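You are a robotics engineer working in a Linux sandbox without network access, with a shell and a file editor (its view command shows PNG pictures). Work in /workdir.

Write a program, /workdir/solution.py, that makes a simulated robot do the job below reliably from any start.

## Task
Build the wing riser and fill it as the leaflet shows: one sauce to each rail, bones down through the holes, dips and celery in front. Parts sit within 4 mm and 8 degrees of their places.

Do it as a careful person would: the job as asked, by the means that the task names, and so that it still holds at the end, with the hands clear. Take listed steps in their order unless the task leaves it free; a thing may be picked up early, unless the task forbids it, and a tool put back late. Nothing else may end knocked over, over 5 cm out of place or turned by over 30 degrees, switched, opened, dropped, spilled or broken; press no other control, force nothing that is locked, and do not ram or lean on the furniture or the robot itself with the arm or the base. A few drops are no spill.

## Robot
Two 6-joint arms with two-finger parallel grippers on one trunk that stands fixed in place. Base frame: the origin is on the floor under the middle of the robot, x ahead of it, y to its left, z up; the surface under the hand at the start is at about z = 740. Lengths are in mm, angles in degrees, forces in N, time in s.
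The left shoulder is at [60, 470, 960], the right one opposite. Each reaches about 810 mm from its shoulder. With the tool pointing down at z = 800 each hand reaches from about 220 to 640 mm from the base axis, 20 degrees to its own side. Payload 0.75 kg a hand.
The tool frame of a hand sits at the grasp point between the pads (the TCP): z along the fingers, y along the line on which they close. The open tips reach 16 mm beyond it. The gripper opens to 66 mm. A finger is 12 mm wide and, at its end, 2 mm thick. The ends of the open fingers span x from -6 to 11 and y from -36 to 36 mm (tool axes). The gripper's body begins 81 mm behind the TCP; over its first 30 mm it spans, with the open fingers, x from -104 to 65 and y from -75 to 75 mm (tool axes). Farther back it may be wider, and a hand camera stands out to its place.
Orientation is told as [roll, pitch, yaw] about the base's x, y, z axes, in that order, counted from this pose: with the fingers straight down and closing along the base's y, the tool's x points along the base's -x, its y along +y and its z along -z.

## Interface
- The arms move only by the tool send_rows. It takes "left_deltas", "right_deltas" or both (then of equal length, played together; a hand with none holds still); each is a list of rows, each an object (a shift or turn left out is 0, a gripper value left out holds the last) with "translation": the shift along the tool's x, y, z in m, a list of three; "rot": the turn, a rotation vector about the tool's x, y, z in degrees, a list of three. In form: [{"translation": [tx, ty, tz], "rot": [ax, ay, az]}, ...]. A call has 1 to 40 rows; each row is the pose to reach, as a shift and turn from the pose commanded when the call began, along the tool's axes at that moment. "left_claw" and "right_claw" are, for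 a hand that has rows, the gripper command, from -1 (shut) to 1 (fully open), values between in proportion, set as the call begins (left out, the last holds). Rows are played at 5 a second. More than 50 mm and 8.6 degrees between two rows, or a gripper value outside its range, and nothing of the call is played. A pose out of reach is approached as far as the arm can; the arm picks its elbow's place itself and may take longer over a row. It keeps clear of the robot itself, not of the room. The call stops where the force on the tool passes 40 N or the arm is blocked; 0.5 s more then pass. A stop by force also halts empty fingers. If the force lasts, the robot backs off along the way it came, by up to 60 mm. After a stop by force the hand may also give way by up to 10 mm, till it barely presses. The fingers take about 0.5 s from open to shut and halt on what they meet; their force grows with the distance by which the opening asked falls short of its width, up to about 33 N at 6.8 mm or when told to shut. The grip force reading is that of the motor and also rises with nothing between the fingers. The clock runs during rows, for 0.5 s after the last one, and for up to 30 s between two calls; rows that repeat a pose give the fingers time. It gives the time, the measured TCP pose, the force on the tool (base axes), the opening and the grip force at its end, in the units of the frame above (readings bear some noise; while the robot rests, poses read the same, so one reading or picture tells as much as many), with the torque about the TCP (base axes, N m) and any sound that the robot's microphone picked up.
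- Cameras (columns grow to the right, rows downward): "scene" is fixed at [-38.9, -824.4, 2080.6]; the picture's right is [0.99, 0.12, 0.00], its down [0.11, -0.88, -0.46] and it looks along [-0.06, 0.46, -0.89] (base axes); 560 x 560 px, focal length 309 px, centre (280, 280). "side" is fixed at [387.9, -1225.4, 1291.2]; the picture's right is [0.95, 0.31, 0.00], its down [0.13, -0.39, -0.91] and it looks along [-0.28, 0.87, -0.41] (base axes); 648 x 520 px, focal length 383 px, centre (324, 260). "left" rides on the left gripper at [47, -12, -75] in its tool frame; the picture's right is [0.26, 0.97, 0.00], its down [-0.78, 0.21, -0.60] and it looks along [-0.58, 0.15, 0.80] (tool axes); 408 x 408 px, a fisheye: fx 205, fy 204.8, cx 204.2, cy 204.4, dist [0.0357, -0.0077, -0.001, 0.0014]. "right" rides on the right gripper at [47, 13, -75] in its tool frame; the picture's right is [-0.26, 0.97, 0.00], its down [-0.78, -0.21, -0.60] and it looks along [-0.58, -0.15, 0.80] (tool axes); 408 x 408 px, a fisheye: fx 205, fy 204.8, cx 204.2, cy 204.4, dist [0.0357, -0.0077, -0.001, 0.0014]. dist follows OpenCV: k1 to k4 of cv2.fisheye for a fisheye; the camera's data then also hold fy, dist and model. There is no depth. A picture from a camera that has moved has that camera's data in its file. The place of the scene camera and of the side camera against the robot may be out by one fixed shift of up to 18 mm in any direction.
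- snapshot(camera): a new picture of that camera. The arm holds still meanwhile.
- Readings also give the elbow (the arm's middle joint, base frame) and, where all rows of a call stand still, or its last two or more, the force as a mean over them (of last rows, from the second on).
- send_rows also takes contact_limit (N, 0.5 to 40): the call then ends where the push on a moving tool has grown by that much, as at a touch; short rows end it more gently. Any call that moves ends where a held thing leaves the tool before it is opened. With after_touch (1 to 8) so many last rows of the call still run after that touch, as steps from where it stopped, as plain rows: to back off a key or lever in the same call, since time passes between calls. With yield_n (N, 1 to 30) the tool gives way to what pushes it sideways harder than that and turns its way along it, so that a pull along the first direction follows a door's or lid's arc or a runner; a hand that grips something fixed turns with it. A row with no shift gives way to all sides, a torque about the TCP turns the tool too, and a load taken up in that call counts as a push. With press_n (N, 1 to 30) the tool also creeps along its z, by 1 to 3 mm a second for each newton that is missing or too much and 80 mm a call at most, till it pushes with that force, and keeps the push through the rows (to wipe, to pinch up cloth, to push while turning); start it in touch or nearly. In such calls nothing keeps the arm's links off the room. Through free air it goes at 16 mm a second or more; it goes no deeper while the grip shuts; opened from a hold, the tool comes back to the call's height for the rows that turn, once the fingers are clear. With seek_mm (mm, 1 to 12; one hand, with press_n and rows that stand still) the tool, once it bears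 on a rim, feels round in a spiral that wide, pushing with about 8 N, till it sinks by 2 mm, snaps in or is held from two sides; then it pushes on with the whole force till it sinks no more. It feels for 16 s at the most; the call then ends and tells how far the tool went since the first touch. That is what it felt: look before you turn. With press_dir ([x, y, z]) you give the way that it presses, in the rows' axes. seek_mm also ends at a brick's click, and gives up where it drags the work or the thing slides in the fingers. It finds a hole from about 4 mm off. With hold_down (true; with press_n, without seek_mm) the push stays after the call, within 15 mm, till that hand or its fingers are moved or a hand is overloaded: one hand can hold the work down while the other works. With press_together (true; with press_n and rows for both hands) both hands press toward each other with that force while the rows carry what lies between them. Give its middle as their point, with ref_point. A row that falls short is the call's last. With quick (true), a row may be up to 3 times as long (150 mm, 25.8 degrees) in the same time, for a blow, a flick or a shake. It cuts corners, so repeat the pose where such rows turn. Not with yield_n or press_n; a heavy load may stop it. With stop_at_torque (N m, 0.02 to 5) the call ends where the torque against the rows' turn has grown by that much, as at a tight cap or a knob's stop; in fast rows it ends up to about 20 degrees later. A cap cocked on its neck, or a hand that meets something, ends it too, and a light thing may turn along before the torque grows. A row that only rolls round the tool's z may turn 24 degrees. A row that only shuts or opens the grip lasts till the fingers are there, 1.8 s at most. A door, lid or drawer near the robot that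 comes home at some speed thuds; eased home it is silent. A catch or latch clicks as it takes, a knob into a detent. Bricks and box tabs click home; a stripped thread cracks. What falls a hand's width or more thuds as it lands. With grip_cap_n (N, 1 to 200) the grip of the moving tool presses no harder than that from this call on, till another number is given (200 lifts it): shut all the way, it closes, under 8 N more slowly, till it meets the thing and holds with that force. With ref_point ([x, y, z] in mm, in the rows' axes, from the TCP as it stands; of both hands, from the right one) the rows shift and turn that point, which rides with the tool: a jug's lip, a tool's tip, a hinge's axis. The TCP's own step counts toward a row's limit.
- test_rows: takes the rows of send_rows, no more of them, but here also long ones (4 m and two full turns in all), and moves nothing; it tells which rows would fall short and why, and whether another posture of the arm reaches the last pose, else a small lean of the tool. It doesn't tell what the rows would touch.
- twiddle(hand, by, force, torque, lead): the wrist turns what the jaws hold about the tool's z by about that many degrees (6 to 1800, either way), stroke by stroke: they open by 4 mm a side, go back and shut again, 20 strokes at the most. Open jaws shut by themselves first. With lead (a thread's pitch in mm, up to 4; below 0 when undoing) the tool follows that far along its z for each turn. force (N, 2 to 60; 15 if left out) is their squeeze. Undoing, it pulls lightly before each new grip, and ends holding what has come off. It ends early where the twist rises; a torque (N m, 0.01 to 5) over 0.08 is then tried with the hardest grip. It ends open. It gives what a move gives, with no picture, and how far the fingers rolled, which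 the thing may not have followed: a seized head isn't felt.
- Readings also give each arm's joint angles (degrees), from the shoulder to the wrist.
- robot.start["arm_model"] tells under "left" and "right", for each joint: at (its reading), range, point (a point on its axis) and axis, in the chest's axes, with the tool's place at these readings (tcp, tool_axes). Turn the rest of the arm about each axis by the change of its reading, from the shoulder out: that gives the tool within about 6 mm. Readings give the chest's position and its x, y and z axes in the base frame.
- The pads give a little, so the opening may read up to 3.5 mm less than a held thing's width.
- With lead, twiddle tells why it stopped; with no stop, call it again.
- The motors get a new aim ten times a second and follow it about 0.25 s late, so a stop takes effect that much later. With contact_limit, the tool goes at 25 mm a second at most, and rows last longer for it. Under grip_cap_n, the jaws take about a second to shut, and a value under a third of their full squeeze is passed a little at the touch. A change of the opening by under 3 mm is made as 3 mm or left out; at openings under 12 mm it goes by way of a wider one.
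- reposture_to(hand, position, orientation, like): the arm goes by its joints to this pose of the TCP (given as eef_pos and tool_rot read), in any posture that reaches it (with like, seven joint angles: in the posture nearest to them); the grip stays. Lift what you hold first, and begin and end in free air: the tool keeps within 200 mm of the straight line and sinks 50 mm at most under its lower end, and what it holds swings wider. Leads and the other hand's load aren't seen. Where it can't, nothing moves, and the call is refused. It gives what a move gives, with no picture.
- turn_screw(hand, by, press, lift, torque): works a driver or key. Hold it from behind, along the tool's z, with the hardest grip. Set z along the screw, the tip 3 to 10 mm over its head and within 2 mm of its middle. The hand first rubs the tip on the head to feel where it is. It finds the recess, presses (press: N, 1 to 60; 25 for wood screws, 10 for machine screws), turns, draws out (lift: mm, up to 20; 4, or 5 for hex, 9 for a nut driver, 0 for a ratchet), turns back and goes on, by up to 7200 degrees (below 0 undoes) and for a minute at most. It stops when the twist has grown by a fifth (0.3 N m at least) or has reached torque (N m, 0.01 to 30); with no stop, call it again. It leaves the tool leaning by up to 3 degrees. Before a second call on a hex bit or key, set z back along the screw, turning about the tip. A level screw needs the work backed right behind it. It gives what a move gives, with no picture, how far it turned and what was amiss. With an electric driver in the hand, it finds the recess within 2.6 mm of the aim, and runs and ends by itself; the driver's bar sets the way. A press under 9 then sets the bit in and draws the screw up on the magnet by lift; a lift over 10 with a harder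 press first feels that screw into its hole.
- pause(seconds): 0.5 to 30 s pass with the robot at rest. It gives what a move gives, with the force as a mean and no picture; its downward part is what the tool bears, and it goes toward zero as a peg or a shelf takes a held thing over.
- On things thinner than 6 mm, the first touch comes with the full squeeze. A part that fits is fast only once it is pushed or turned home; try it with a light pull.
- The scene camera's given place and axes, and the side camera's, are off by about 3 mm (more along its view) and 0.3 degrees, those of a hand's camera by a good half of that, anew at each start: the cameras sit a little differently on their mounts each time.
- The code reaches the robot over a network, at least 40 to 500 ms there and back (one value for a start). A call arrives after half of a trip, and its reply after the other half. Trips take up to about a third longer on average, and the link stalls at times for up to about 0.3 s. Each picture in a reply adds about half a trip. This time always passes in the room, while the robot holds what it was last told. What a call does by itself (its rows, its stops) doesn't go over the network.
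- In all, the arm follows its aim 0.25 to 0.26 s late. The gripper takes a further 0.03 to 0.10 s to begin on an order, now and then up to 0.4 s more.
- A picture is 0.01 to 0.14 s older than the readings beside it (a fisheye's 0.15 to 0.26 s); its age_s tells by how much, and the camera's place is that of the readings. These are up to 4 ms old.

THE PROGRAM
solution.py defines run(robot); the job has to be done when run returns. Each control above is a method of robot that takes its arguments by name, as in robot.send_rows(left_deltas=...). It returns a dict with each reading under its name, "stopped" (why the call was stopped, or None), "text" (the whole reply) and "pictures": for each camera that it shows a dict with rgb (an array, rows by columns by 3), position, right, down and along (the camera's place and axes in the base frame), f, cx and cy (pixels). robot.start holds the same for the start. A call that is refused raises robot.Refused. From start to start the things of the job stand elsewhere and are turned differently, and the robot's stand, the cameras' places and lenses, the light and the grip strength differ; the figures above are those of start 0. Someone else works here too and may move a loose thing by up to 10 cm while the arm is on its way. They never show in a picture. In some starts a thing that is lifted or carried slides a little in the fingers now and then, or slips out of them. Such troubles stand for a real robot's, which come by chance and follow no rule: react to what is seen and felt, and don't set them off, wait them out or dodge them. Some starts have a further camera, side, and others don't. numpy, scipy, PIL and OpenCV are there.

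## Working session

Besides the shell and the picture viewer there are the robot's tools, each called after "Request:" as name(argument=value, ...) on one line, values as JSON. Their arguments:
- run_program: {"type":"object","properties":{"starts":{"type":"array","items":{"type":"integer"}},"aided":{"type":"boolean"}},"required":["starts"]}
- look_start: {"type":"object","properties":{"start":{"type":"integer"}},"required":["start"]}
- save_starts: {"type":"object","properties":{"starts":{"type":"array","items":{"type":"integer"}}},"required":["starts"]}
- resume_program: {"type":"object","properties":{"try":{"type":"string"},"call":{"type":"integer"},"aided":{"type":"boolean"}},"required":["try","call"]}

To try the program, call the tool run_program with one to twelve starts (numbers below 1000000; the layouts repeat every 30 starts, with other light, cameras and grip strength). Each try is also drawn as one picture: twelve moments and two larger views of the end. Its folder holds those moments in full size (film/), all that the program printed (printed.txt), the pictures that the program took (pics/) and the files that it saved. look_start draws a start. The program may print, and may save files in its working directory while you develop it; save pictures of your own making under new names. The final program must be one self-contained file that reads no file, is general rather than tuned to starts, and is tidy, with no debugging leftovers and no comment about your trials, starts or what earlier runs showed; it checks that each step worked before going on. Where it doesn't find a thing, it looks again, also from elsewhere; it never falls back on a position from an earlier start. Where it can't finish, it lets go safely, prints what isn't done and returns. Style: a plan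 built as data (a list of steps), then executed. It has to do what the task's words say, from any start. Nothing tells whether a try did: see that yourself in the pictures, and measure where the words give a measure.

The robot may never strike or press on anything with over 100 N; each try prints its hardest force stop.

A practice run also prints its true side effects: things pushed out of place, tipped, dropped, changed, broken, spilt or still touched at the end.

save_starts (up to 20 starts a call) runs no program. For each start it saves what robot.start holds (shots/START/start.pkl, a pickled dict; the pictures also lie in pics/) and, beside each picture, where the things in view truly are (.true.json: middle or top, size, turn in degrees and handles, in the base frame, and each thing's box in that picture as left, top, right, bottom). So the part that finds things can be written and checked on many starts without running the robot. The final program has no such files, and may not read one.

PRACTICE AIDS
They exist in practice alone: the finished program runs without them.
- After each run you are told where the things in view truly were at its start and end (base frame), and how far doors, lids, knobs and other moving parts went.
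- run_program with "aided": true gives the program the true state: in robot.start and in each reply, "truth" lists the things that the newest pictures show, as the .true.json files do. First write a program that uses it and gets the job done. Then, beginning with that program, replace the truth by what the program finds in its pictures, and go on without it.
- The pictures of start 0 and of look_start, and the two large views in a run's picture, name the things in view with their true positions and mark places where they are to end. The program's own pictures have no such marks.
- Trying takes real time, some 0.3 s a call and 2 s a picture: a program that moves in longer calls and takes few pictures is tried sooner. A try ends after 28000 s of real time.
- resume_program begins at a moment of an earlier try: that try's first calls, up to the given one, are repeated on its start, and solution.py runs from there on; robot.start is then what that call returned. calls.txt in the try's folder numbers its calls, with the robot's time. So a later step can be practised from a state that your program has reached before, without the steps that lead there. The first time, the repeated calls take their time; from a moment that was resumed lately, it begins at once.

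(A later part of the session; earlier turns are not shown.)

Request:
run_program(starts=[102,103,107,112,113,91,108,94,90,101,115,119])

```text
start 102: the program ran to its end; ended at 1941 s after 1444 calls; force stops 0; side effects: none; picture: runs/022_start102/film.png
truly, at the start (base frame, mm): wing riser board middle [558.0, 57.0, 752.0], turned -92.0 degrees; drip pan middle [465.0, 328.0, 752.0], turned -93.0 degrees; stepped side middle [477.0, 486.0, 802.0], turned -93.0 degrees; stepped side middle [475.0, 442.0, 802.0], turned -93.0 degrees; wing rail middle [572.0, 369.0, 757.0], turned -93.0 degrees; buffalo chicken lollipop middle [545.0, -217.0, 760.0], turned -89.0 degrees; buffalo chicken lollipop middle [646.0, -275.0, 760.0], turned -89.0 degrees; buffalo chicken lollipop middle [443.0, -160.0, 760.0], turned -89.0 degrees; wing rail middle [628.0, 367.0, 757.0], turned -93.0 degrees; barbecue chicken lollipop middle [643.0, -155.0, 760.0], turned -89.0 degrees; barbecue chicken lollipop middle [445.0, -219.0, 760.0], turned -89.0 degrees; barbecue chicken lollipop middle [546.0, -277.0, 760.0], turned -89.0 degrees; wing rail middle [684.0, 364.0, 757.0], turned -93.0 degrees; lemon chicken lollipop middle [446.0, -279.0, 760.0], turned -89.0 degrees; lemon chicken lollipop middle [543.0, -157.0, 760.0], turned -89.0 degrees; lemon chicken lollipop middle [645.0, -214.0, 760.0], turned -89.0 degrees
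truly, at the end (base frame, mm): wing riser board middle [558.0, 58.0, 752.0], turned -92.0 degrees; drip pan middle [599.0, 55.0, 768.0], turned 88.0 degrees; stepped side middle [594.0, -42.0, 806.0], turned -92.0 degrees; stepped side middle [601.0, 154.0, 806.0], turned -92.0 degrees; wing rail middle [553.0, 58.0, 815.0], turned 88.0 degrees; buffalo chicken lollipop middle [553.0, 57.0, 817.0], turned 84.0 degrees; buffalo chicken lollipop middle [557.0, 117.0, 817.0], turned 68.0 degrees; buffalo chicken lollipop middle [551.0, -1.0, 817.0], turned -92.0 degrees; wing rail middle [597.0, 56.0, 835.0], turned -92.0 degrees; barbecue chicken lollipop middle [599.0, 112.0, 837.0], turned 90.0 degrees; barbecue chicken lollipop middle [595.0, -1.0, 837.0], turned -76.0 degrees; barbecue chicken lollipop middle [597.0, 55.0, 837.0], turned 51.0 degrees; wing rail middle [643.0, 55.0, 855.0], turned -92.0 degrees; lemon chicken lollipop middle [641.0, -3.0, 857.0], turned -74.0 degrees; lemon chicken lollipop middle [644.0, 56.0, 857.0], turned 66.0 degrees; lemon chicken lollipop middle [655.0, 84.0, 873.0], turned 25.0 degrees
Stopped: no hand can bring the celery to its place.
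Not done: celery.
c1444 p542 t1941 cpu332 ['8:the fingers miss the yellow lollipop', '8:the fingers miss the yellow lollipop', '8:the fingers miss the yellow lollipop', '8:the yellow lollipop is not where it was', "8:the yellow lollipop can't be lined up", "19:the celery doesn't sit in its place", '19:no hand can bring the celery to its place', '19:no hand can bring the celery to its place']

start 103: the program ran to its end; ended at 1526 s after 904 calls; force stops 0; side effects: none; picture: runs/022_start103/film.png
truly, at the start (base frame, mm): wing riser board middle [518.0, -21.0, 752.0], turned -88.0 degrees; drip pan middle [465.0, 268.0, 752.0], turned -90.0 degrees; stepped side middle [469.0, 427.0, 802.0], turned -90.0 degrees; stepped side middle [469.0, 383.0, 802.0], turned -90.0 degrees; wing rail middle [570.0, 315.0, 757.0], turned -90.0 degrees; buffalo chicken lollipop middle [540.0, -275.0, 760.0], turned -88.0 degrees; buffalo chicken lollipop middle [642.0, -332.0, 760.0], turned -88.0 degrees; buffalo chicken lollipop middle [438.0, -218.0, 760.0], turned -88.0 degrees; wing rail middle [626.0, 315.0, 757.0], turned -90.0 degrees; barbecue chicken lollipop middle [638.0, -212.0, 760.0], turned -88.0 degrees; barbecue chicken lollipop middle [440.0, -277.0, 760.0], turned -88.0 degrees; barbecue chicken lollipop middle [542.0, -334.0, 760.0], turned -88.0 degrees; wing rail middle [682.0, 315.0, 757.0], turned -90.0 degrees; lemon chicken lollipop middle [442.0, -337.0, 760.0], turned -88.0 degrees; lemon chicken lollipop middle [538.0, -214.0, 760.0], turned -88.0 degrees; lemon chicken lollipop middle [640.0, -271.0, 760.0], turned -88.0 degrees
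truly, at the end (base frame, mm): wing riser board middle [521.0, -21.0, 752.0], turned -87.0 degrees; drip pan middle [562.0, -20.0, 768.0], turned 93.0 degrees; stepped side middle [566.0, -117.0, 806.0], turned -88.0 degrees; stepped side middle [557.0, 79.0, 806.0], turned -87.0 degrees; wing rail middle [515.0, -20.0, 815.0], turned -88.0 degrees; buffalo chicken lollipop middle [515.0, -20.0, 817.0], turned -84.0 degrees; buffalo chicken lollipop middle [572.0, -569.0, 753.0], turned -1.0 degrees; buffalo chicken lollipop middle [438.0, -217.0, 760.0], turned -88.0 degrees; wing rail middle [561.0, -20.0, 835.0], turned -87.0 degrees; barbecue chicken lollipop middle [558.0, 38.0, 837.0], turned 55.0 degrees; barbecue chicken lollipop middle [564.0, -77.0, 837.0], turned -88.0 degrees; barbecue chicken lollipop middle [561.0, -19.0, 837.0], turned -85.0 degrees; wing rail middle [608.0, -17.0, 855.0], turned -88.0 degrees; lemon chicken lollipop middle [611.0, -75.0, 857.0], turned -87.0 degrees; lemon chicken lollipop middle [608.0, -17.0, 857.0], turned -90.0 degrees; lemon chicken lollipop middle [606.0, 41.0, 857.0], turned 70.0 degrees
Stopped: the fingers miss the red lollipop.
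Not done: red lollipop, red lollipop, pale cup, red cup, green cup, celery, celery.
c904 p322 t1525 cpu155 ['7:the fingers miss the yellow lollipop', '7:the fingers miss the yellow lollipop', '7:the fingers miss the yellow lollipop', '13:the red lollipop is not where it was', '13:the fingers miss the red lollipop', '13:the fingers miss the red lollipop', '13:the fingers miss the red lollipop', '13:the fingers miss the red lollipop']

start 107: the program ran to its end; ended at 559 s after 488 calls; force stops 0; side effects: none; picture: runs/022_start107/film.png
truly, at the start (base frame, mm): wing riser board middle [554.0, 55.0, 752.0], turned -88.0 degrees; drip pan middle [465.0, 318.0, 752.0], turned -90.0 degrees; stepped side middle [469.0, 477.0, 802.0], turned -90.0 degrees; stepped side middle [469.0, 433.0, 802.0], turned -90.0 degrees; wing rail middle [570.0, 365.0, 757.0], turned -90.0 degrees; buffalo chicken lollipop middle [541.0, -195.0, 760.0], turned -90.0 degrees; buffalo chicken lollipop middle [642.0, -254.0, 760.0], turned -90.0 degrees; buffalo chicken lollipop middle [441.0, -136.0, 760.0], turned -90.0 degrees; wing rail middle [626.0, 365.0, 757.0], turned -90.0 degrees; barbecue chicken lollipop middle [641.0, -134.0, 760.0], turned -90.0 degrees; barbecue chicken lollipop middle [441.0, -195.0, 760.0], turned -90.0 degrees; barbecue chicken lollipop middle [542.0, -255.0, 760.0], turned -90.0 degrees; wing rail middle [682.0, 365.0, 757.0], turned -90.0 degrees; lemon chicken lollipop middle [442.0, -255.0, 760.0], turned -90.0 degrees; lemon chicken lollipop middle [541.0, -135.0, 760.0], turned -90.0 degrees; lemon chicken lollipop middle [641.0, -194.0, 760.0], turned -90.0 degrees
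truly, at the end (base frame, mm): wing riser board middle [554.0, 55.0, 752.0], turned -88.0 degrees; drip pan middle [595.0, 58.0, 768.0], turned 93.0 degrees; stepped side middle [469.0, 477.0, 802.0], turned -90.0 degrees; stepped side middle [471.0, 433.0, 802.0], turned -90.0 degrees; wing rail middle [570.0, 365.0, 757.0], turned -90.0 degrees; buffalo chicken lollipop middle [541.0, -195.0, 760.0], turned -90.0 degrees; buffalo chicken lollipop middle [642.0, -254.0, 760.0], turned -90.0 degrees; buffalo chicken lollipop middle [441.0, -136.0, 760.0], turned -90.0 degrees; wing rail middle [626.0, 365.0, 757.0], turned -90.0 degrees; barbecue chicken lollipop middle [641.0, -134.0, 760.0], turned -90.0 degrees; barbecue chicken lollipop middle [441.0, -195.0, 760.0], turned -90.0 degrees; barbecue chicken lollipop middle [542.0, -255.0, 760.0], turned -90.0 degrees; wing rail middle [682.0, 365.0, 757.0], turned -90.0 degrees; lemon chicken lollipop middle [442.0, -255.0, 760.0], turned -90.0 degrees; lemon chicken lollipop middle [541.0, -135.0, 760.0], turned -90.0 degrees; lemon chicken lollipop middle [641.0, -194.0, 760.0], turned -90.0 degrees
Stopped: no hand can bring the side to its place.
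Not done: side, side, rail, rail, rail, yellow lollipop, yellow lollipop, yellow lollipop, brown lollipop, brown lollipop, brown lollipop, red lollipop, red lollipop, red lollipop, pale cup, red cup, green cup, celery, celery.
c488 p226 t558 cpu73 ["1:the side can't be lined up", "1:the side doesn't go into its place", "1:the side doesn't go into its place", '1:no hand can bring the side to its place', '1:no hand can bring the side to its place', '1:no hand can bring the side to its place', '1:no hand can bring the side to its place']

start 112: the program ran to its end; ended at 2730 s after 1855 calls; force stops 0; side effects: none; picture: runs/022_start112/film.png
truly, at the start (base frame, mm): wing riser board middle [506.0, -52.0, 752.0], turned -93.0 degrees; drip pan middle [415.0, 218.0, 752.0], turned -90.0 degrees; stepped side middle [419.0, 377.0, 802.0], turned -90.0 degrees; stepped side middle [419.0, 333.0, 802.0], turned -90.0 degrees; wing rail middle [520.0, 265.0, 757.0], turned -90.0 degrees; buffalo chicken lollipop middle [508.0, -305.0, 760.0], turned -90.0 degrees; buffalo chicken lollipop middle [608.0, -365.0, 760.0], turned -90.0 degrees; buffalo chicken lollipop middle [408.0, -245.0, 760.0], turned -90.0 degrees; wing rail middle [576.0, 265.0, 757.0], turned -90.0 degrees; barbecue chicken lollipop middle [608.0, -245.0, 760.0], turned -90.0 degrees; barbecue chicken lollipop middle [408.0, -305.0, 760.0], turned -90.0 degrees; barbecue chicken lollipop middle [508.0, -365.0, 760.0], turned -90.0 degrees; wing rail middle [632.0, 265.0, 757.0], turned -90.0 degrees; lemon chicken lollipop middle [408.0, -365.0, 760.0], turned -90.0 degrees; lemon chicken lollipop middle [508.0, -245.0, 760.0], turned -90.0 degrees; lemon chicken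 lollipop middle [608.0, -305.0, 760.0], turned -90.0 degrees
truly, at the end (base frame, mm): wing riser board middle [492.0, -63.0, 752.0], turned -94.0 degrees; drip pan middle [530.0, -67.0, 768.0], turned 86.0 degrees; stepped side middle [539.0, 32.0, 806.0], turned -94.0 degrees; stepped side middle [525.0, -164.0, 806.0], turned -94.0 degrees; wing rail middle [487.0, -63.0, 815.0], turned -94.0 degrees; buffalo chicken lollipop middle [487.0, -64.0, 817.0], turned -95.0 degrees; buffalo chicken lollipop middle [491.0, -6.0, 817.0], turned 86.0 degrees; buffalo chicken lollipop middle [482.0, -121.0, 817.0], turned -118.0 degrees; wing rail middle [533.0, -66.0, 835.0], turned -94.0 degrees; barbecue chicken lollipop middle [537.0, -8.0, 837.0], turned 54.0 degrees; barbecue chicken lollipop middle [530.0, -124.0, 837.0], turned -93.0 degrees; barbecue chicken lollipop middle [533.0, -66.0, 837.0], turned -96.0 degrees; wing rail middle [577.0, -70.0, 855.0], turned -94.0 degrees; lemon chicken lollipop middle [573.0, -127.0, 857.0], turned 3.0 degrees; lemon chicken lollipop middle [577.0, -70.0, 857.0], turned -108.0 degrees; lemon chicken lollipop middle [582.0, -12.0, 857.0], turned 88.0 degrees
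The wing riser is built and filled.
c1855 p720 t2730 cpu316 ['6:the fingers miss the yellow lollipop', '6:the fingers miss the yellow lollipop', '18:the right arm was stopped: stopped in row 7 (right hand): the held thi', '17:the yellow lollipop is not where it was', '19:no hand can bring the red lollipop to its place']

start 113: the program ran to its end; ended at 990 s after 701 calls; force stops 0; side effects: none; picture: runs/022_start113/film.png
truly, at the start (base frame, mm): wing riser board middle [512.0, -40.0, 752.0], turned -90.0 degrees; drip pan middle [415.0, 218.0, 752.0], turned -90.0 degrees; stepped side middle [419.0, 377.0, 802.0], turned -90.0 degrees; stepped side middle [419.0, 333.0, 802.0], turned -90.0 degrees; wing rail middle [520.0, 265.0, 757.0], turned -90.0 degrees; buffalo chicken lollipop middle [497.0, -304.0, 760.0], turned -84.0 degrees; buffalo chicken lollipop middle [602.0, -354.0, 760.0], turned -84.0 degrees; buffalo chicken lollipop middle [391.0, -254.0, 760.0], turned -84.0 degrees; wing rail middle [576.0, 265.0, 757.0], turned -90.0 degrees; barbecue chicken lollipop middle [591.0, -235.0, 760.0], turned -84.0 degrees; barbecue chicken lollipop middle [397.0, -314.0, 760.0], turned -84.0 degrees; barbecue chicken lollipop middle [503.0, -364.0, 760.0], turned -84.0 degrees; wing rail middle [632.0, 265.0, 757.0], turned -90.0 degrees; lemon chicken lollipop middle [403.0, -373.0, 760.0], turned -84.0 degrees; lemon chicken lollipop middle [491.0, -244.0, 760.0], turned -84.0 degrees; lemon chicken lollipop middle [596.0, -294.0, 760.0], turned -84.0 degrees
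truly, at the end (base frame, mm): wing riser board middle [512.0, -40.0, 752.0], turned -90.0 degrees; drip pan middle [552.0, -41.0, 768.0], turned 90.0 degrees; stepped side middle [552.0, -138.0, 806.0], turned -90.0 degrees; stepped side middle [553.0, 58.0, 806.0], turned -90.0 degrees; wing rail middle [505.0, -40.0, 815.0], turned -90.0 degrees; buffalo chicken lollipop middle [496.0, -301.0, 760.0], turned -84.0 degrees; buffalo chicken lollipop middle [602.0, -351.0, 760.0], turned -84.0 degrees; buffalo chicken lollipop middle [390.0, -252.0, 760.0], turned -84.0 degrees; wing rail middle [552.0, -41.0, 835.0], turned -90.0 degrees; barbecue chicken lollipop middle [469.0, -473.0, 757.0], turned -82.0 degrees; barbecue chicken lollipop middle [397.0, -312.0, 760.0], turned -84.0 degrees; barbecue chicken lollipop middle [502.0, -361.0, 760.0], turned -84.0 degrees; wing rail middle [599.0, -40.0, 855.0], turned -90.0 degrees; lemon chicken lollipop middle [599.0, -98.0, 857.0], turned -89.0 degrees; lemon chicken lollipop middle [600.0, -40.0, 857.0], turned -91.0 degrees; lemon chicken lollipop middle [599.0, 18.0, 857.0], turned 76.0 degrees
Stopped: no hand can bring the brown lollipop to its place.
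Not done: brown lollipop, brown lollipop, brown lollipop, red lollipop, red lollipop, red lollipop, pale cup, red cup, green cup, celery, celery.
c701 p252 t990 cpu163 ['6:the fingers miss the yellow lollipop', '9:the fingers miss the brown lollipop', '9:the brown lollipop is not where it was', '9:no hand can bring the brown lollipop to its place', '9:no hand can bring the brown lollipop to its place', '9:no hand can bring the brown lollipop to its place', '9:no hand can bring the brown lollipop to its place', '9:no hand can bring the brown lollipop to its place']

start 91: the program ran to its end; ended at 2001 s after 1367 calls; force stops 0; side effects: none; picture: runs/022_start91/film.png
truly, at the start (base frame, mm): wing riser board middle [508.0, -35.0, 752.0], turned -89.0 degrees; drip pan middle [419.0, 222.0, 752.0], turned -90.0 degrees; stepped side middle [425.0, 381.0, 802.0], turned -90.0 degrees; stepped side middle [424.0, 337.0, 802.0], turned -90.0 degrees; wing rail middle [525.0, 268.0, 757.0], turned -90.0 degrees; buffalo chicken lollipop middle [508.0, -312.0, 760.0], turned -95.0 degrees; buffalo chicken lollipop middle [602.0, -380.0, 760.0], turned -95.0 degrees; buffalo chicken lollipop middle [414.0, -243.0, 760.0], turned -95.0 degrees; wing rail middle [581.0, 268.0, 757.0], turned -90.0 degrees; barbecue chicken lollipop middle [613.0, -261.0, 760.0], turned -95.0 degrees; barbecue chicken lollipop middle [408.0, -303.0, 760.0], turned -95.0 degrees; barbecue chicken lollipop middle [503.0, -371.0, 760.0], turned -95.0 degrees; wing rail middle [637.0, 267.0, 757.0], turned -90.0 degrees; lemon chicken lollipop middle [403.0, -362.0, 760.0], turned -95.0 degrees; lemon chicken lollipop middle [513.0, -252.0, 760.0], turned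 -95.0 degrees; lemon chicken lollipop middle [608.0, -320.0, 760.0], turned -95.0 degrees
truly, at the end (base frame, mm): wing riser board middle [506.0, -40.0, 752.0], turned -87.0 degrees; drip pan middle [546.0, -39.0, 768.0], turned 93.0 degrees; stepped side middle [541.0, 60.0, 806.0], turned -87.0 degrees; stepped side middle [551.0, -136.0, 806.0], turned -87.0 degrees; wing rail middle [501.0, -41.0, 815.0], turned -87.0 degrees; buffalo chicken lollipop middle [501.0, -40.0, 817.0], turned -84.0 degrees; buffalo chicken lollipop middle [498.0, 17.0, 817.0], turned 77.0 degrees; buffalo chicken lollipop middle [503.0, -97.0, 817.0], turned -85.0 degrees; wing rail middle [545.0, -39.0, 835.0], turned -87.0 degrees; barbecue chicken lollipop middle [542.0, 19.0, 837.0], turned 53.0 degrees; barbecue chicken lollipop middle [549.0, -96.0, 837.0], turned -86.0 degrees; barbecue chicken lollipop middle [545.0, -39.0, 837.0], turned -86.0 degrees; wing rail middle [592.0, -35.0, 855.0], turned -87.0 degrees; lemon chicken lollipop middle [595.0, -93.0, 857.0], turned -87.0 degrees; lemon chicken lollipop middle [593.0, -35.0, 857.0], turned -87.0 degrees; lemon chicken lollipop middle [590.0, 22.0, 857.0], turned -156.0 degrees
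The wing riser is built and filled.
c1367 p527 t2001 cpu229 ['7:the fingers miss the yellow lollipop', '7:the fingers miss the yellow lollipop', '12:the fingers miss the red lollipop', '12:the fingers miss the red lollipop', '12:the fingers miss the red lollipop', "19:the yellow lollipop doesn't go into its place", '19:the left arm was stopped: stopped in row 4 (left hand): the held thing', '19:no hand can bring the yellow lollipop to its place']

start 108: the program ran to its end; ended at 1907 s after 1421 calls; force stops 0; side effects: none; picture: runs/022_start108/film.png
truly, at the start (base frame, mm): wing riser board middle [493.0, -43.0, 752.0], turned -91.0 degrees; drip pan middle [415.0, 218.0, 752.0], turned -90.0 degrees; stepped side middle [419.0, 377.0, 802.0], turned -90.0 degrees; stepped side middle [419.0, 333.0, 802.0], turned -90.0 degrees; wing rail middle [520.0, 265.0, 757.0], turned -90.0 degrees; buffalo chicken lollipop middle [501.0, -304.0, 760.0], turned -88.0 degrees; buffalo chicken lollipop middle [602.0, -361.0, 760.0], turned -88.0 degrees; buffalo chicken lollipop middle [399.0, -247.0, 760.0], turned -88.0 degrees; wing rail middle [576.0, 265.0, 757.0], turned -90.0 degrees; barbecue chicken lollipop middle [599.0, -241.0, 760.0], turned -88.0 degrees; barbecue chicken lollipop middle [400.0, -307.0, 760.0], turned -88.0 degrees; barbecue chicken lollipop middle [502.0, -364.0, 760.0], turned -88.0 degrees; wing rail middle [632.0, 265.0, 757.0], turned -90.0 degrees; lemon chicken lollipop middle [402.0, -367.0, 760.0], turned -88.0 degrees; lemon chicken lollipop middle [499.0, -244.0, 760.0], turned -88.0 degrees; lemon chicken lollipop middle [600.0, -301.0, 760.0], turned -88.0 degrees
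truly, at the end (base frame, mm): wing riser board middle [498.0, -45.0, 752.0], turned -90.0 degrees; drip pan middle [538.0, -45.0, 768.0], turned 90.0 degrees; stepped side middle [537.0, -143.0, 806.0], turned -90.0 degrees; stepped side middle [539.0, 53.0, 806.0], turned -90.0 degrees; wing rail middle [492.0, -44.0, 815.0], turned -91.0 degrees; buffalo chicken lollipop middle [492.0, -45.0, 817.0], turned -84.0 degrees; buffalo chicken lollipop middle [493.0, 14.0, 817.0], turned -67.0 degrees; buffalo chicken lollipop middle [491.0, -100.0, 817.0], turned -88.0 degrees; wing rail middle [539.0, -45.0, 835.0], turned -90.0 degrees; barbecue chicken lollipop middle [540.0, 13.0, 837.0], turned 53.0 degrees; barbecue chicken lollipop middle [538.0, -101.0, 837.0], turned -90.0 degrees; barbecue chicken lollipop middle [539.0, -44.0, 837.0], turned -91.0 degrees; wing rail middle [584.0, -45.0, 855.0], turned -91.0 degrees; lemon chicken lollipop middle [583.0, -103.0, 857.0], turned -89.0 degrees; lemon chicken lollipop middle [584.0, -45.0, 857.0], turned -81.0 degrees; lemon chicken lollipop middle [585.0, 13.0, 857.0], turned 43.0 degrees
The wing riser is built and filled.
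c1421 p586 t1906 cpu226 ["1:the side doesn't go into its place", "1:the side doesn't go into its place", '1:no hand can bring the side to its place', '1:no hand can bring the side to its place', "7:the yellow lollipop doesn't sit in its place", '12:the fingers miss the red lollipop', '12:the fingers miss the red lollipop', '12:the red lollipop is not where it was']

start 94: the program ran to its end; ended at 2568 s after 1457 calls; force stops 0; side effects: none; picture: runs/022_start94/film.png
truly, at the start (base frame, mm): wing riser board middle [502.0, 3.0, 752.0], turned -179.0 degrees; drip pan middle [415.0, 268.0, 752.0], turned -90.0 degrees; stepped side middle [419.0, 427.0, 802.0], turned -90.0 degrees; stepped side middle [419.0, 383.0, 802.0], turned -90.0 degrees; wing rail middle [520.0, 315.0, 757.0], turned -90.0 degrees; buffalo chicken lollipop middle [506.0, -249.0, 760.0], turned -90.0 degrees; buffalo chicken lollipop middle [606.0, -308.0, 760.0], turned -90.0 degrees; buffalo chicken lollipop middle [405.0, -190.0, 760.0], turned -90.0 degrees; wing rail middle [576.0, 315.0, 757.0], turned -90.0 degrees; barbecue chicken lollipop middle [605.0, -188.0, 760.0], turned -90.0 degrees; barbecue chicken lollipop middle [406.0, -249.0, 760.0], turned -90.0 degrees; barbecue chicken lollipop middle [506.0, -309.0, 760.0], turned -90.0 degrees; wing rail middle [632.0, 315.0, 757.0], turned -90.0 degrees; lemon chicken lollipop middle [406.0, -309.0, 760.0], turned -90.0 degrees; lemon chicken lollipop middle [505.0, -189.0, 760.0], turned -90.0 degrees; lemon chicken lollipop middle [606.0, -248.0, 760.0], turned -90.0 degrees
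truly, at the end (base frame, mm): wing riser board middle [501.0, 1.0, 752.0], turned -179.0 degrees; drip pan middle [501.0, -33.0, 770.0], turned -178.0 degrees; stepped side middle [600.0, -36.0, 806.0], turned -179.0 degrees; stepped side middle [404.0, -41.0, 806.0], turned -179.0 degrees; wing rail middle [501.0, 6.0, 815.0], turned 2.0 degrees; buffalo chicken lollipop middle [501.0, 6.0, 817.0], turned 76.0 degrees; buffalo chicken lollipop middle [560.0, 8.0, 817.0], turned 37.0 degrees; buffalo chicken lollipop middle [443.0, 4.0, 817.0], turned -115.0 degrees; wing rail middle [502.0, -39.0, 835.0], turned 1.0 degrees; barbecue chicken lollipop middle [561.0, -38.0, 837.0], turned 0.0 degrees; barbecue chicken lollipop middle [444.0, -41.0, 837.0], turned 1.0 degrees; barbecue chicken lollipop middle [503.0, -40.0, 837.0], turned 24.0 degrees; wing rail middle [503.0, -84.0, 855.0], turned -178.0 degrees; lemon chicken lollipop middle [445.0, -85.0, 857.0], turned -128.0 degrees; lemon chicken lollipop middle [504.0, -86.0, 857.0], turned -25.0 degrees; lemon chicken lollipop middle [561.0, -83.0, 857.0], turned 16.0 degrees
The wing riser is built and filled.
c1457 p560 t2567 cpu227 ['2:no hand can bring the side to its place', '11:the fingers miss the brown lollipop', '13:the fingers miss the red lollipop', '17:the green cup is not where it was']

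start 90: the program ran to its end; ended at 1954 s after 1166 calls; force stops 0; side effects: none; picture: runs/022_start90/film.png
truly, at the start (base frame, mm): wing riser board middle [499.0, 7.0, 752.0], turned -93.0 degrees; drip pan middle [415.0, 268.0, 752.0], turned -90.0 degrees; stepped side middle [419.0, 427.0, 802.0], turned -90.0 degrees; stepped side middle [419.0, 383.0, 802.0], turned -90.0 degrees; wing rail middle [520.0, 315.0, 757.0], turned -90.0 degrees; buffalo chicken lollipop middle [501.0, -248.0, 760.0], turned -92.0 degrees; buffalo chicken lollipop middle [599.0, -311.0, 760.0], turned -92.0 degrees; buffalo chicken lollipop middle [404.0, -184.0, 760.0], turned -92.0 degrees; wing rail middle [576.0, 315.0, 757.0], turned -90.0 degrees; barbecue chicken lollipop middle [604.0, -191.0, 760.0], turned -92.0 degrees; barbecue chicken lollipop middle [401.0, -244.0, 760.0], turned -92.0 degrees; barbecue chicken lollipop middle [499.0, -307.0, 760.0], turned -92.0 degrees; wing rail middle [632.0, 315.0, 757.0], turned -90.0 degrees; lemon chicken lollipop middle [399.0, -304.0, 760.0], turned -92.0 degrees; lemon chicken lollipop middle [504.0, -187.0, 760.0], turned -92.0 degrees; lemon chicken lollipop middle [601.0, -251.0, 760.0], turned -92.0 degrees
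truly, at the end (base frame, mm): wing riser board middle [501.0, 8.0, 752.0], turned -92.0 degrees; drip pan middle [543.0, 8.0, 768.0], turned 88.0 degrees; stepped side middle [538.0, -91.0, 806.0], turned -92.0 degrees; stepped side middle [546.0, 104.0, 806.0], turned -92.0 degrees; wing rail middle [495.0, 8.0, 815.0], turned 88.0 degrees; buffalo chicken lollipop middle [495.0, 7.0, 817.0], turned -78.0 degrees; buffalo chicken lollipop middle [498.0, 65.0, 817.0], turned 82.0 degrees; buffalo chicken lollipop middle [492.0, -50.0, 817.0], turned -93.0 degrees; wing rail middle [542.0, 7.0, 835.0], turned -92.0 degrees; barbecue chicken lollipop middle [545.0, 64.0, 837.0], turned 86.0 degrees; barbecue chicken lollipop middle [540.0, -51.0, 837.0], turned -90.0 degrees; barbecue chicken lollipop middle [540.0, 7.0, 837.0], turned -79.0 degrees; wing rail middle [588.0, 4.0, 855.0], turned -93.0 degrees; lemon chicken lollipop middle [586.0, -54.0, 857.0], turned -91.0 degrees; lemon chicken lollipop middle [589.0, 4.0, 857.0], turned -95.0 degrees; lemon chicken lollipop middle [591.0, 62.0, 857.0], turned 43.0 degrees
Stopped: no hand can bring the celery to its place.
Not done: celery.
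c1166 p462 t1953 cpu273 ['19:no hand can bring the celery to its place', '19:no hand can bring the celery to its place', '19:no hand can bring the celery to its place', '19:no hand can bring the celery to its place', '19:no hand can bring the celery to its place', '19:no hand can bring the celery to its place', '19:no hand can bring the celery to its place']

start 101: the program ran to its end; ended at 1553 s after 1174 calls; force stops 0; side effects: none; picture: runs/022_start101/film.png
truly, at the start (base frame, mm): wing riser board middle [448.0, 109.0, 752.0], turned -92.0 degrees; drip pan middle [365.0, 368.0, 752.0], turned -90.0 degrees; stepped side middle [369.0, 527.0, 802.0], turned -90.0 degrees; stepped side middle [369.0, 483.0, 802.0], turned -90.0 degrees; wing rail middle [470.0, 415.0, 757.0], turned -90.0 degrees; buffalo chicken lollipop middle [455.0, -159.0, 760.0], turned -89.0 degrees; buffalo chicken lollipop middle [556.0, -216.0, 760.0], turned -89.0 degrees; buffalo chicken lollipop middle [353.0, -101.0, 760.0], turned -89.0 degrees; wing rail middle [526.0, 415.0, 757.0], turned -90.0 degrees; barbecue chicken lollipop middle [553.0, -96.0, 760.0], turned -89.0 degrees; barbecue chicken lollipop middle [355.0, -161.0, 760.0], turned -89.0 degrees; barbecue chicken lollipop middle [456.0, -218.0, 760.0], turned -89.0 degrees; wing rail middle [582.0, 415.0, 757.0], turned -90.0 degrees; lemon chicken lollipop middle [356.0, -221.0, 760.0], turned -89.0 degrees; lemon chicken lollipop middle [453.0, -98.0, 760.0], turned -89.0 degrees; lemon chicken lollipop middle [555.0, -156.0, 760.0], turned -89.0 degrees
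truly, at the end (base frame, mm): wing riser board middle [448.0, 109.0, 752.0], turned -92.0 degrees; drip pan middle [489.0, 108.0, 768.0], turned 89.0 degrees; stepped side middle [491.0, 206.0, 806.0], turned -92.0 degrees; stepped side middle [485.0, 10.0, 806.0], turned -92.0 degrees; wing rail middle [442.0, 109.0, 815.0], turned 88.0 degrees; buffalo chicken lollipop middle [442.0, 109.0, 817.0], turned -78.0 degrees; buffalo chicken lollipop middle [444.0, 166.0, 817.0], turned 91.0 degrees; buffalo chicken lollipop middle [440.0, 51.0, 817.0], turned -91.0 degrees; wing rail middle [489.0, 107.0, 835.0], turned 88.0 degrees; barbecue chicken lollipop middle [491.0, 165.0, 837.0], turned 106.0 degrees; barbecue chicken lollipop middle [487.0, 50.0, 837.0], turned -79.0 degrees; barbecue chicken lollipop middle [489.0, 107.0, 837.0], turned 77.0 degrees; wing rail middle [534.0, 107.0, 855.0], turned -92.0 degrees; lemon chicken lollipop middle [533.0, 49.0, 857.0], turned -73.0 degrees; lemon chicken lollipop middle [534.0, 109.0, 857.0], turned -1.0 degrees; lemon chicken lollipop middle [537.0, 165.0, 857.0], turned -23.0 degrees
The wing riser is built and filled.
c1174 p440 t1553 cpu197 ["0:the pan doesn't go into its place", '8:the right arm was stopped: stopped in row 2 (right hand): the held thi', '11:the right arm was stopped: stopped in row 1 (right hand): the held thi', '18:the left arm was stopped: it fell short', '18:the left arm was stopped: it fell short', '18:the left arm was stopped: it fell short', '18:the left arm was stopped: it fell short', '18:the left arm was stopped: it fell short']

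start 115: the program ran to its end; ended at 2354 s after 1688 calls; force stops 0; side effects: none; picture: runs/022_start115/film.png
truly, at the start (base frame, mm): wing riser board middle [509.0, 31.0, 752.0], turned -91.0 degrees; drip pan middle [465.0, 318.0, 752.0], turned -90.0 degrees; stepped side middle [469.0, 477.0, 802.0], turned -90.0 degrees; stepped side middle [469.0, 433.0, 802.0], turned -90.0 degrees; wing rail middle [570.0, 365.0, 757.0], turned -90.0 degrees; buffalo chicken lollipop middle [556.0, -225.0, 760.0], turned -87.0 degrees; buffalo chicken lollipop middle [659.0, -279.0, 760.0], turned -87.0 degrees; buffalo chicken lollipop middle [452.0, -171.0, 760.0], turned -87.0 degrees; wing rail middle [626.0, 365.0, 757.0], turned -90.0 degrees; barbecue chicken lollipop middle [652.0, -159.0, 760.0], turned -87.0 degrees; barbecue chicken lollipop middle [456.0, -231.0, 760.0], turned -87.0 degrees; barbecue chicken lollipop middle [559.0, -285.0, 760.0], turned -87.0 degrees; wing rail middle [682.0, 365.0, 757.0], turned -90.0 degrees; lemon chicken lollipop middle [459.0, -291.0, 760.0], turned -87.0 degrees; lemon chicken lollipop middle [552.0, -165.0, 760.0], turned -87.0 degrees; lemon chicken lollipop middle [655.0, -219.0, 760.0], turned -87.0 degrees
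truly, at the end (base frame, mm): wing riser board middle [491.0, 16.0, 752.0], turned -92.0 degrees; drip pan middle [531.0, 16.0, 768.0], turned 88.0 degrees; stepped side middle [528.0, -83.0, 806.0], turned -92.0 degrees; stepped side middle [534.0, 113.0, 806.0], turned -92.0 degrees; wing rail middle [484.0, 17.0, 815.0], turned 88.0 degrees; buffalo chicken lollipop middle [485.0, 16.0, 817.0], turned -79.0 degrees; buffalo chicken lollipop middle [486.0, 74.0, 817.0], turned 89.0 degrees; buffalo chicken lollipop middle [483.0, -43.0, 817.0], turned -98.0 degrees; wing rail middle [531.0, 15.0, 835.0], turned -92.0 degrees; barbecue chicken lollipop middle [533.0, 74.0, 837.0], turned 134.0 degrees; barbecue chicken lollipop middle [530.0, -43.0, 837.0], turned -98.0 degrees; barbecue chicken lollipop middle [531.0, 16.0, 837.0], turned -79.0 degrees; wing rail middle [578.0, 13.0, 855.0], turned -92.0 degrees; lemon chicken lollipop middle [578.0, -46.0, 857.0], turned -57.0 degrees; lemon chicken lollipop middle [578.0, 13.0, 857.0], turned 44.0 degrees; lemon chicken lollipop middle [579.0, 73.0, 857.0], turned 77.0 degrees
Not done: celery.
c1688 p644 t2354 cpu274 ['0:the left arm was stopped: stopped in row 11 (left hand): the held thin', '0:no hand can bring the pan to its place', '1:the board is not where it was', '8:the fingers miss the yellow lollipop', '8:the fingers miss the yellow lollipop', '11:the fingers miss the brown lollipop', '14:the fingers miss the red lollipop', '18:the celery is not where it was']

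start 119: the program ran to its end; ended at 988 s after 603 calls; force stops 0; side effects: none; picture: runs/022_start119/film.png
truly, at the start (base frame, mm): wing riser board middle [547.0, 54.0, 752.0], turned -88.0 degrees; drip pan middle [465.0, 318.0, 752.0], turned -90.0 degrees; stepped side middle [469.0, 477.0, 802.0], turned -90.0 degrees; stepped side middle [469.0, 433.0, 802.0], turned -90.0 degrees; wing rail middle [570.0, 365.0, 757.0], turned -90.0 degrees; buffalo chicken lollipop middle [548.0, -208.0, 760.0], turned -88.0 degrees; buffalo chicken lollipop middle [650.0, -265.0, 760.0], turned -88.0 degrees; buffalo chicken lollipop middle [446.0, -151.0, 760.0], turned -88.0 degrees; wing rail middle [626.0, 365.0, 757.0], turned -90.0 degrees; barbecue chicken lollipop middle [646.0, -145.0, 760.0], turned -88.0 degrees; barbecue chicken lollipop middle [448.0, -211.0, 760.0], turned -88.0 degrees; barbecue chicken lollipop middle [550.0, -268.0, 760.0], turned -88.0 degrees; wing rail middle [682.0, 365.0, 757.0], turned -90.0 degrees; lemon chicken lollipop middle [450.0, -271.0, 760.0], turned -88.0 degrees; lemon chicken lollipop middle [546.0, -148.0, 760.0], turned -88.0 degrees; lemon chicken lollipop middle [648.0, -205.0, 760.0], turned -88.0 degrees
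truly, at the end (base frame, mm): wing riser board middle [547.0, 53.0, 752.0], turned -88.0 degrees; drip pan middle [587.0, 53.0, 768.0], turned 92.0 degrees; stepped side middle [583.0, 152.0, 806.0], turned -88.0 degrees; stepped side middle [590.0, -43.0, 806.0], turned -88.0 degrees; wing rail middle [541.0, 53.0, 815.0], turned 92.0 degrees; buffalo chicken lollipop middle [548.0, -208.0, 760.0], turned -88.0 degrees; buffalo chicken lollipop middle [650.0, -265.0, 760.0], turned -88.0 degrees; buffalo chicken lollipop middle [446.0, -151.0, 760.0], turned -88.0 degrees; wing rail middle [587.0, 55.0, 835.0], turned -88.0 degrees; barbecue chicken lollipop middle [646.0, -145.0, 760.0], turned -88.0 degrees; barbecue chicken lollipop middle [448.0, -211.0, 760.0], turned -88.0 degrees; barbecue chicken lollipop middle [550.0, -268.0, 760.0], turned -88.0 degrees; wing rail middle [626.0, 367.0, 757.0], turned -89.0 degrees; lemon chicken lollipop middle [450.0, -271.0, 760.0], turned -88.0 degrees; lemon chicken lollipop middle [546.0, -148.0, 760.0], turned -88.0 degrees; lemon chicken lollipop middle [648.0, -205.0, 760.0], turned -88.0 degrees
Stopped: no hand can bring the rail to its place.
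Not done: rail, yellow lollipop, yellow lollipop, yellow lollipop, brown lollipop, brown lollipop, brown lollipop, red lollipop, red lollipop, red lollipop, pale cup, red cup, green cup, celery, celery.
c603 p234 t987 cpu96 ['1:the board is not where it was', "5:the rail doesn't go into its place", "5:the left hand can't reach [629.  97. 897.]", "5:the left hand can't reach [629.  97. 897.]", "5:the left hand can't reach [629.  97. 897.]", "5:the left hand can't reach [629.  96. 897.]", "5:the left hand can't reach [628.  98. 892.]", "5:the left hand can't reach [630.  95. 892.]"]
```

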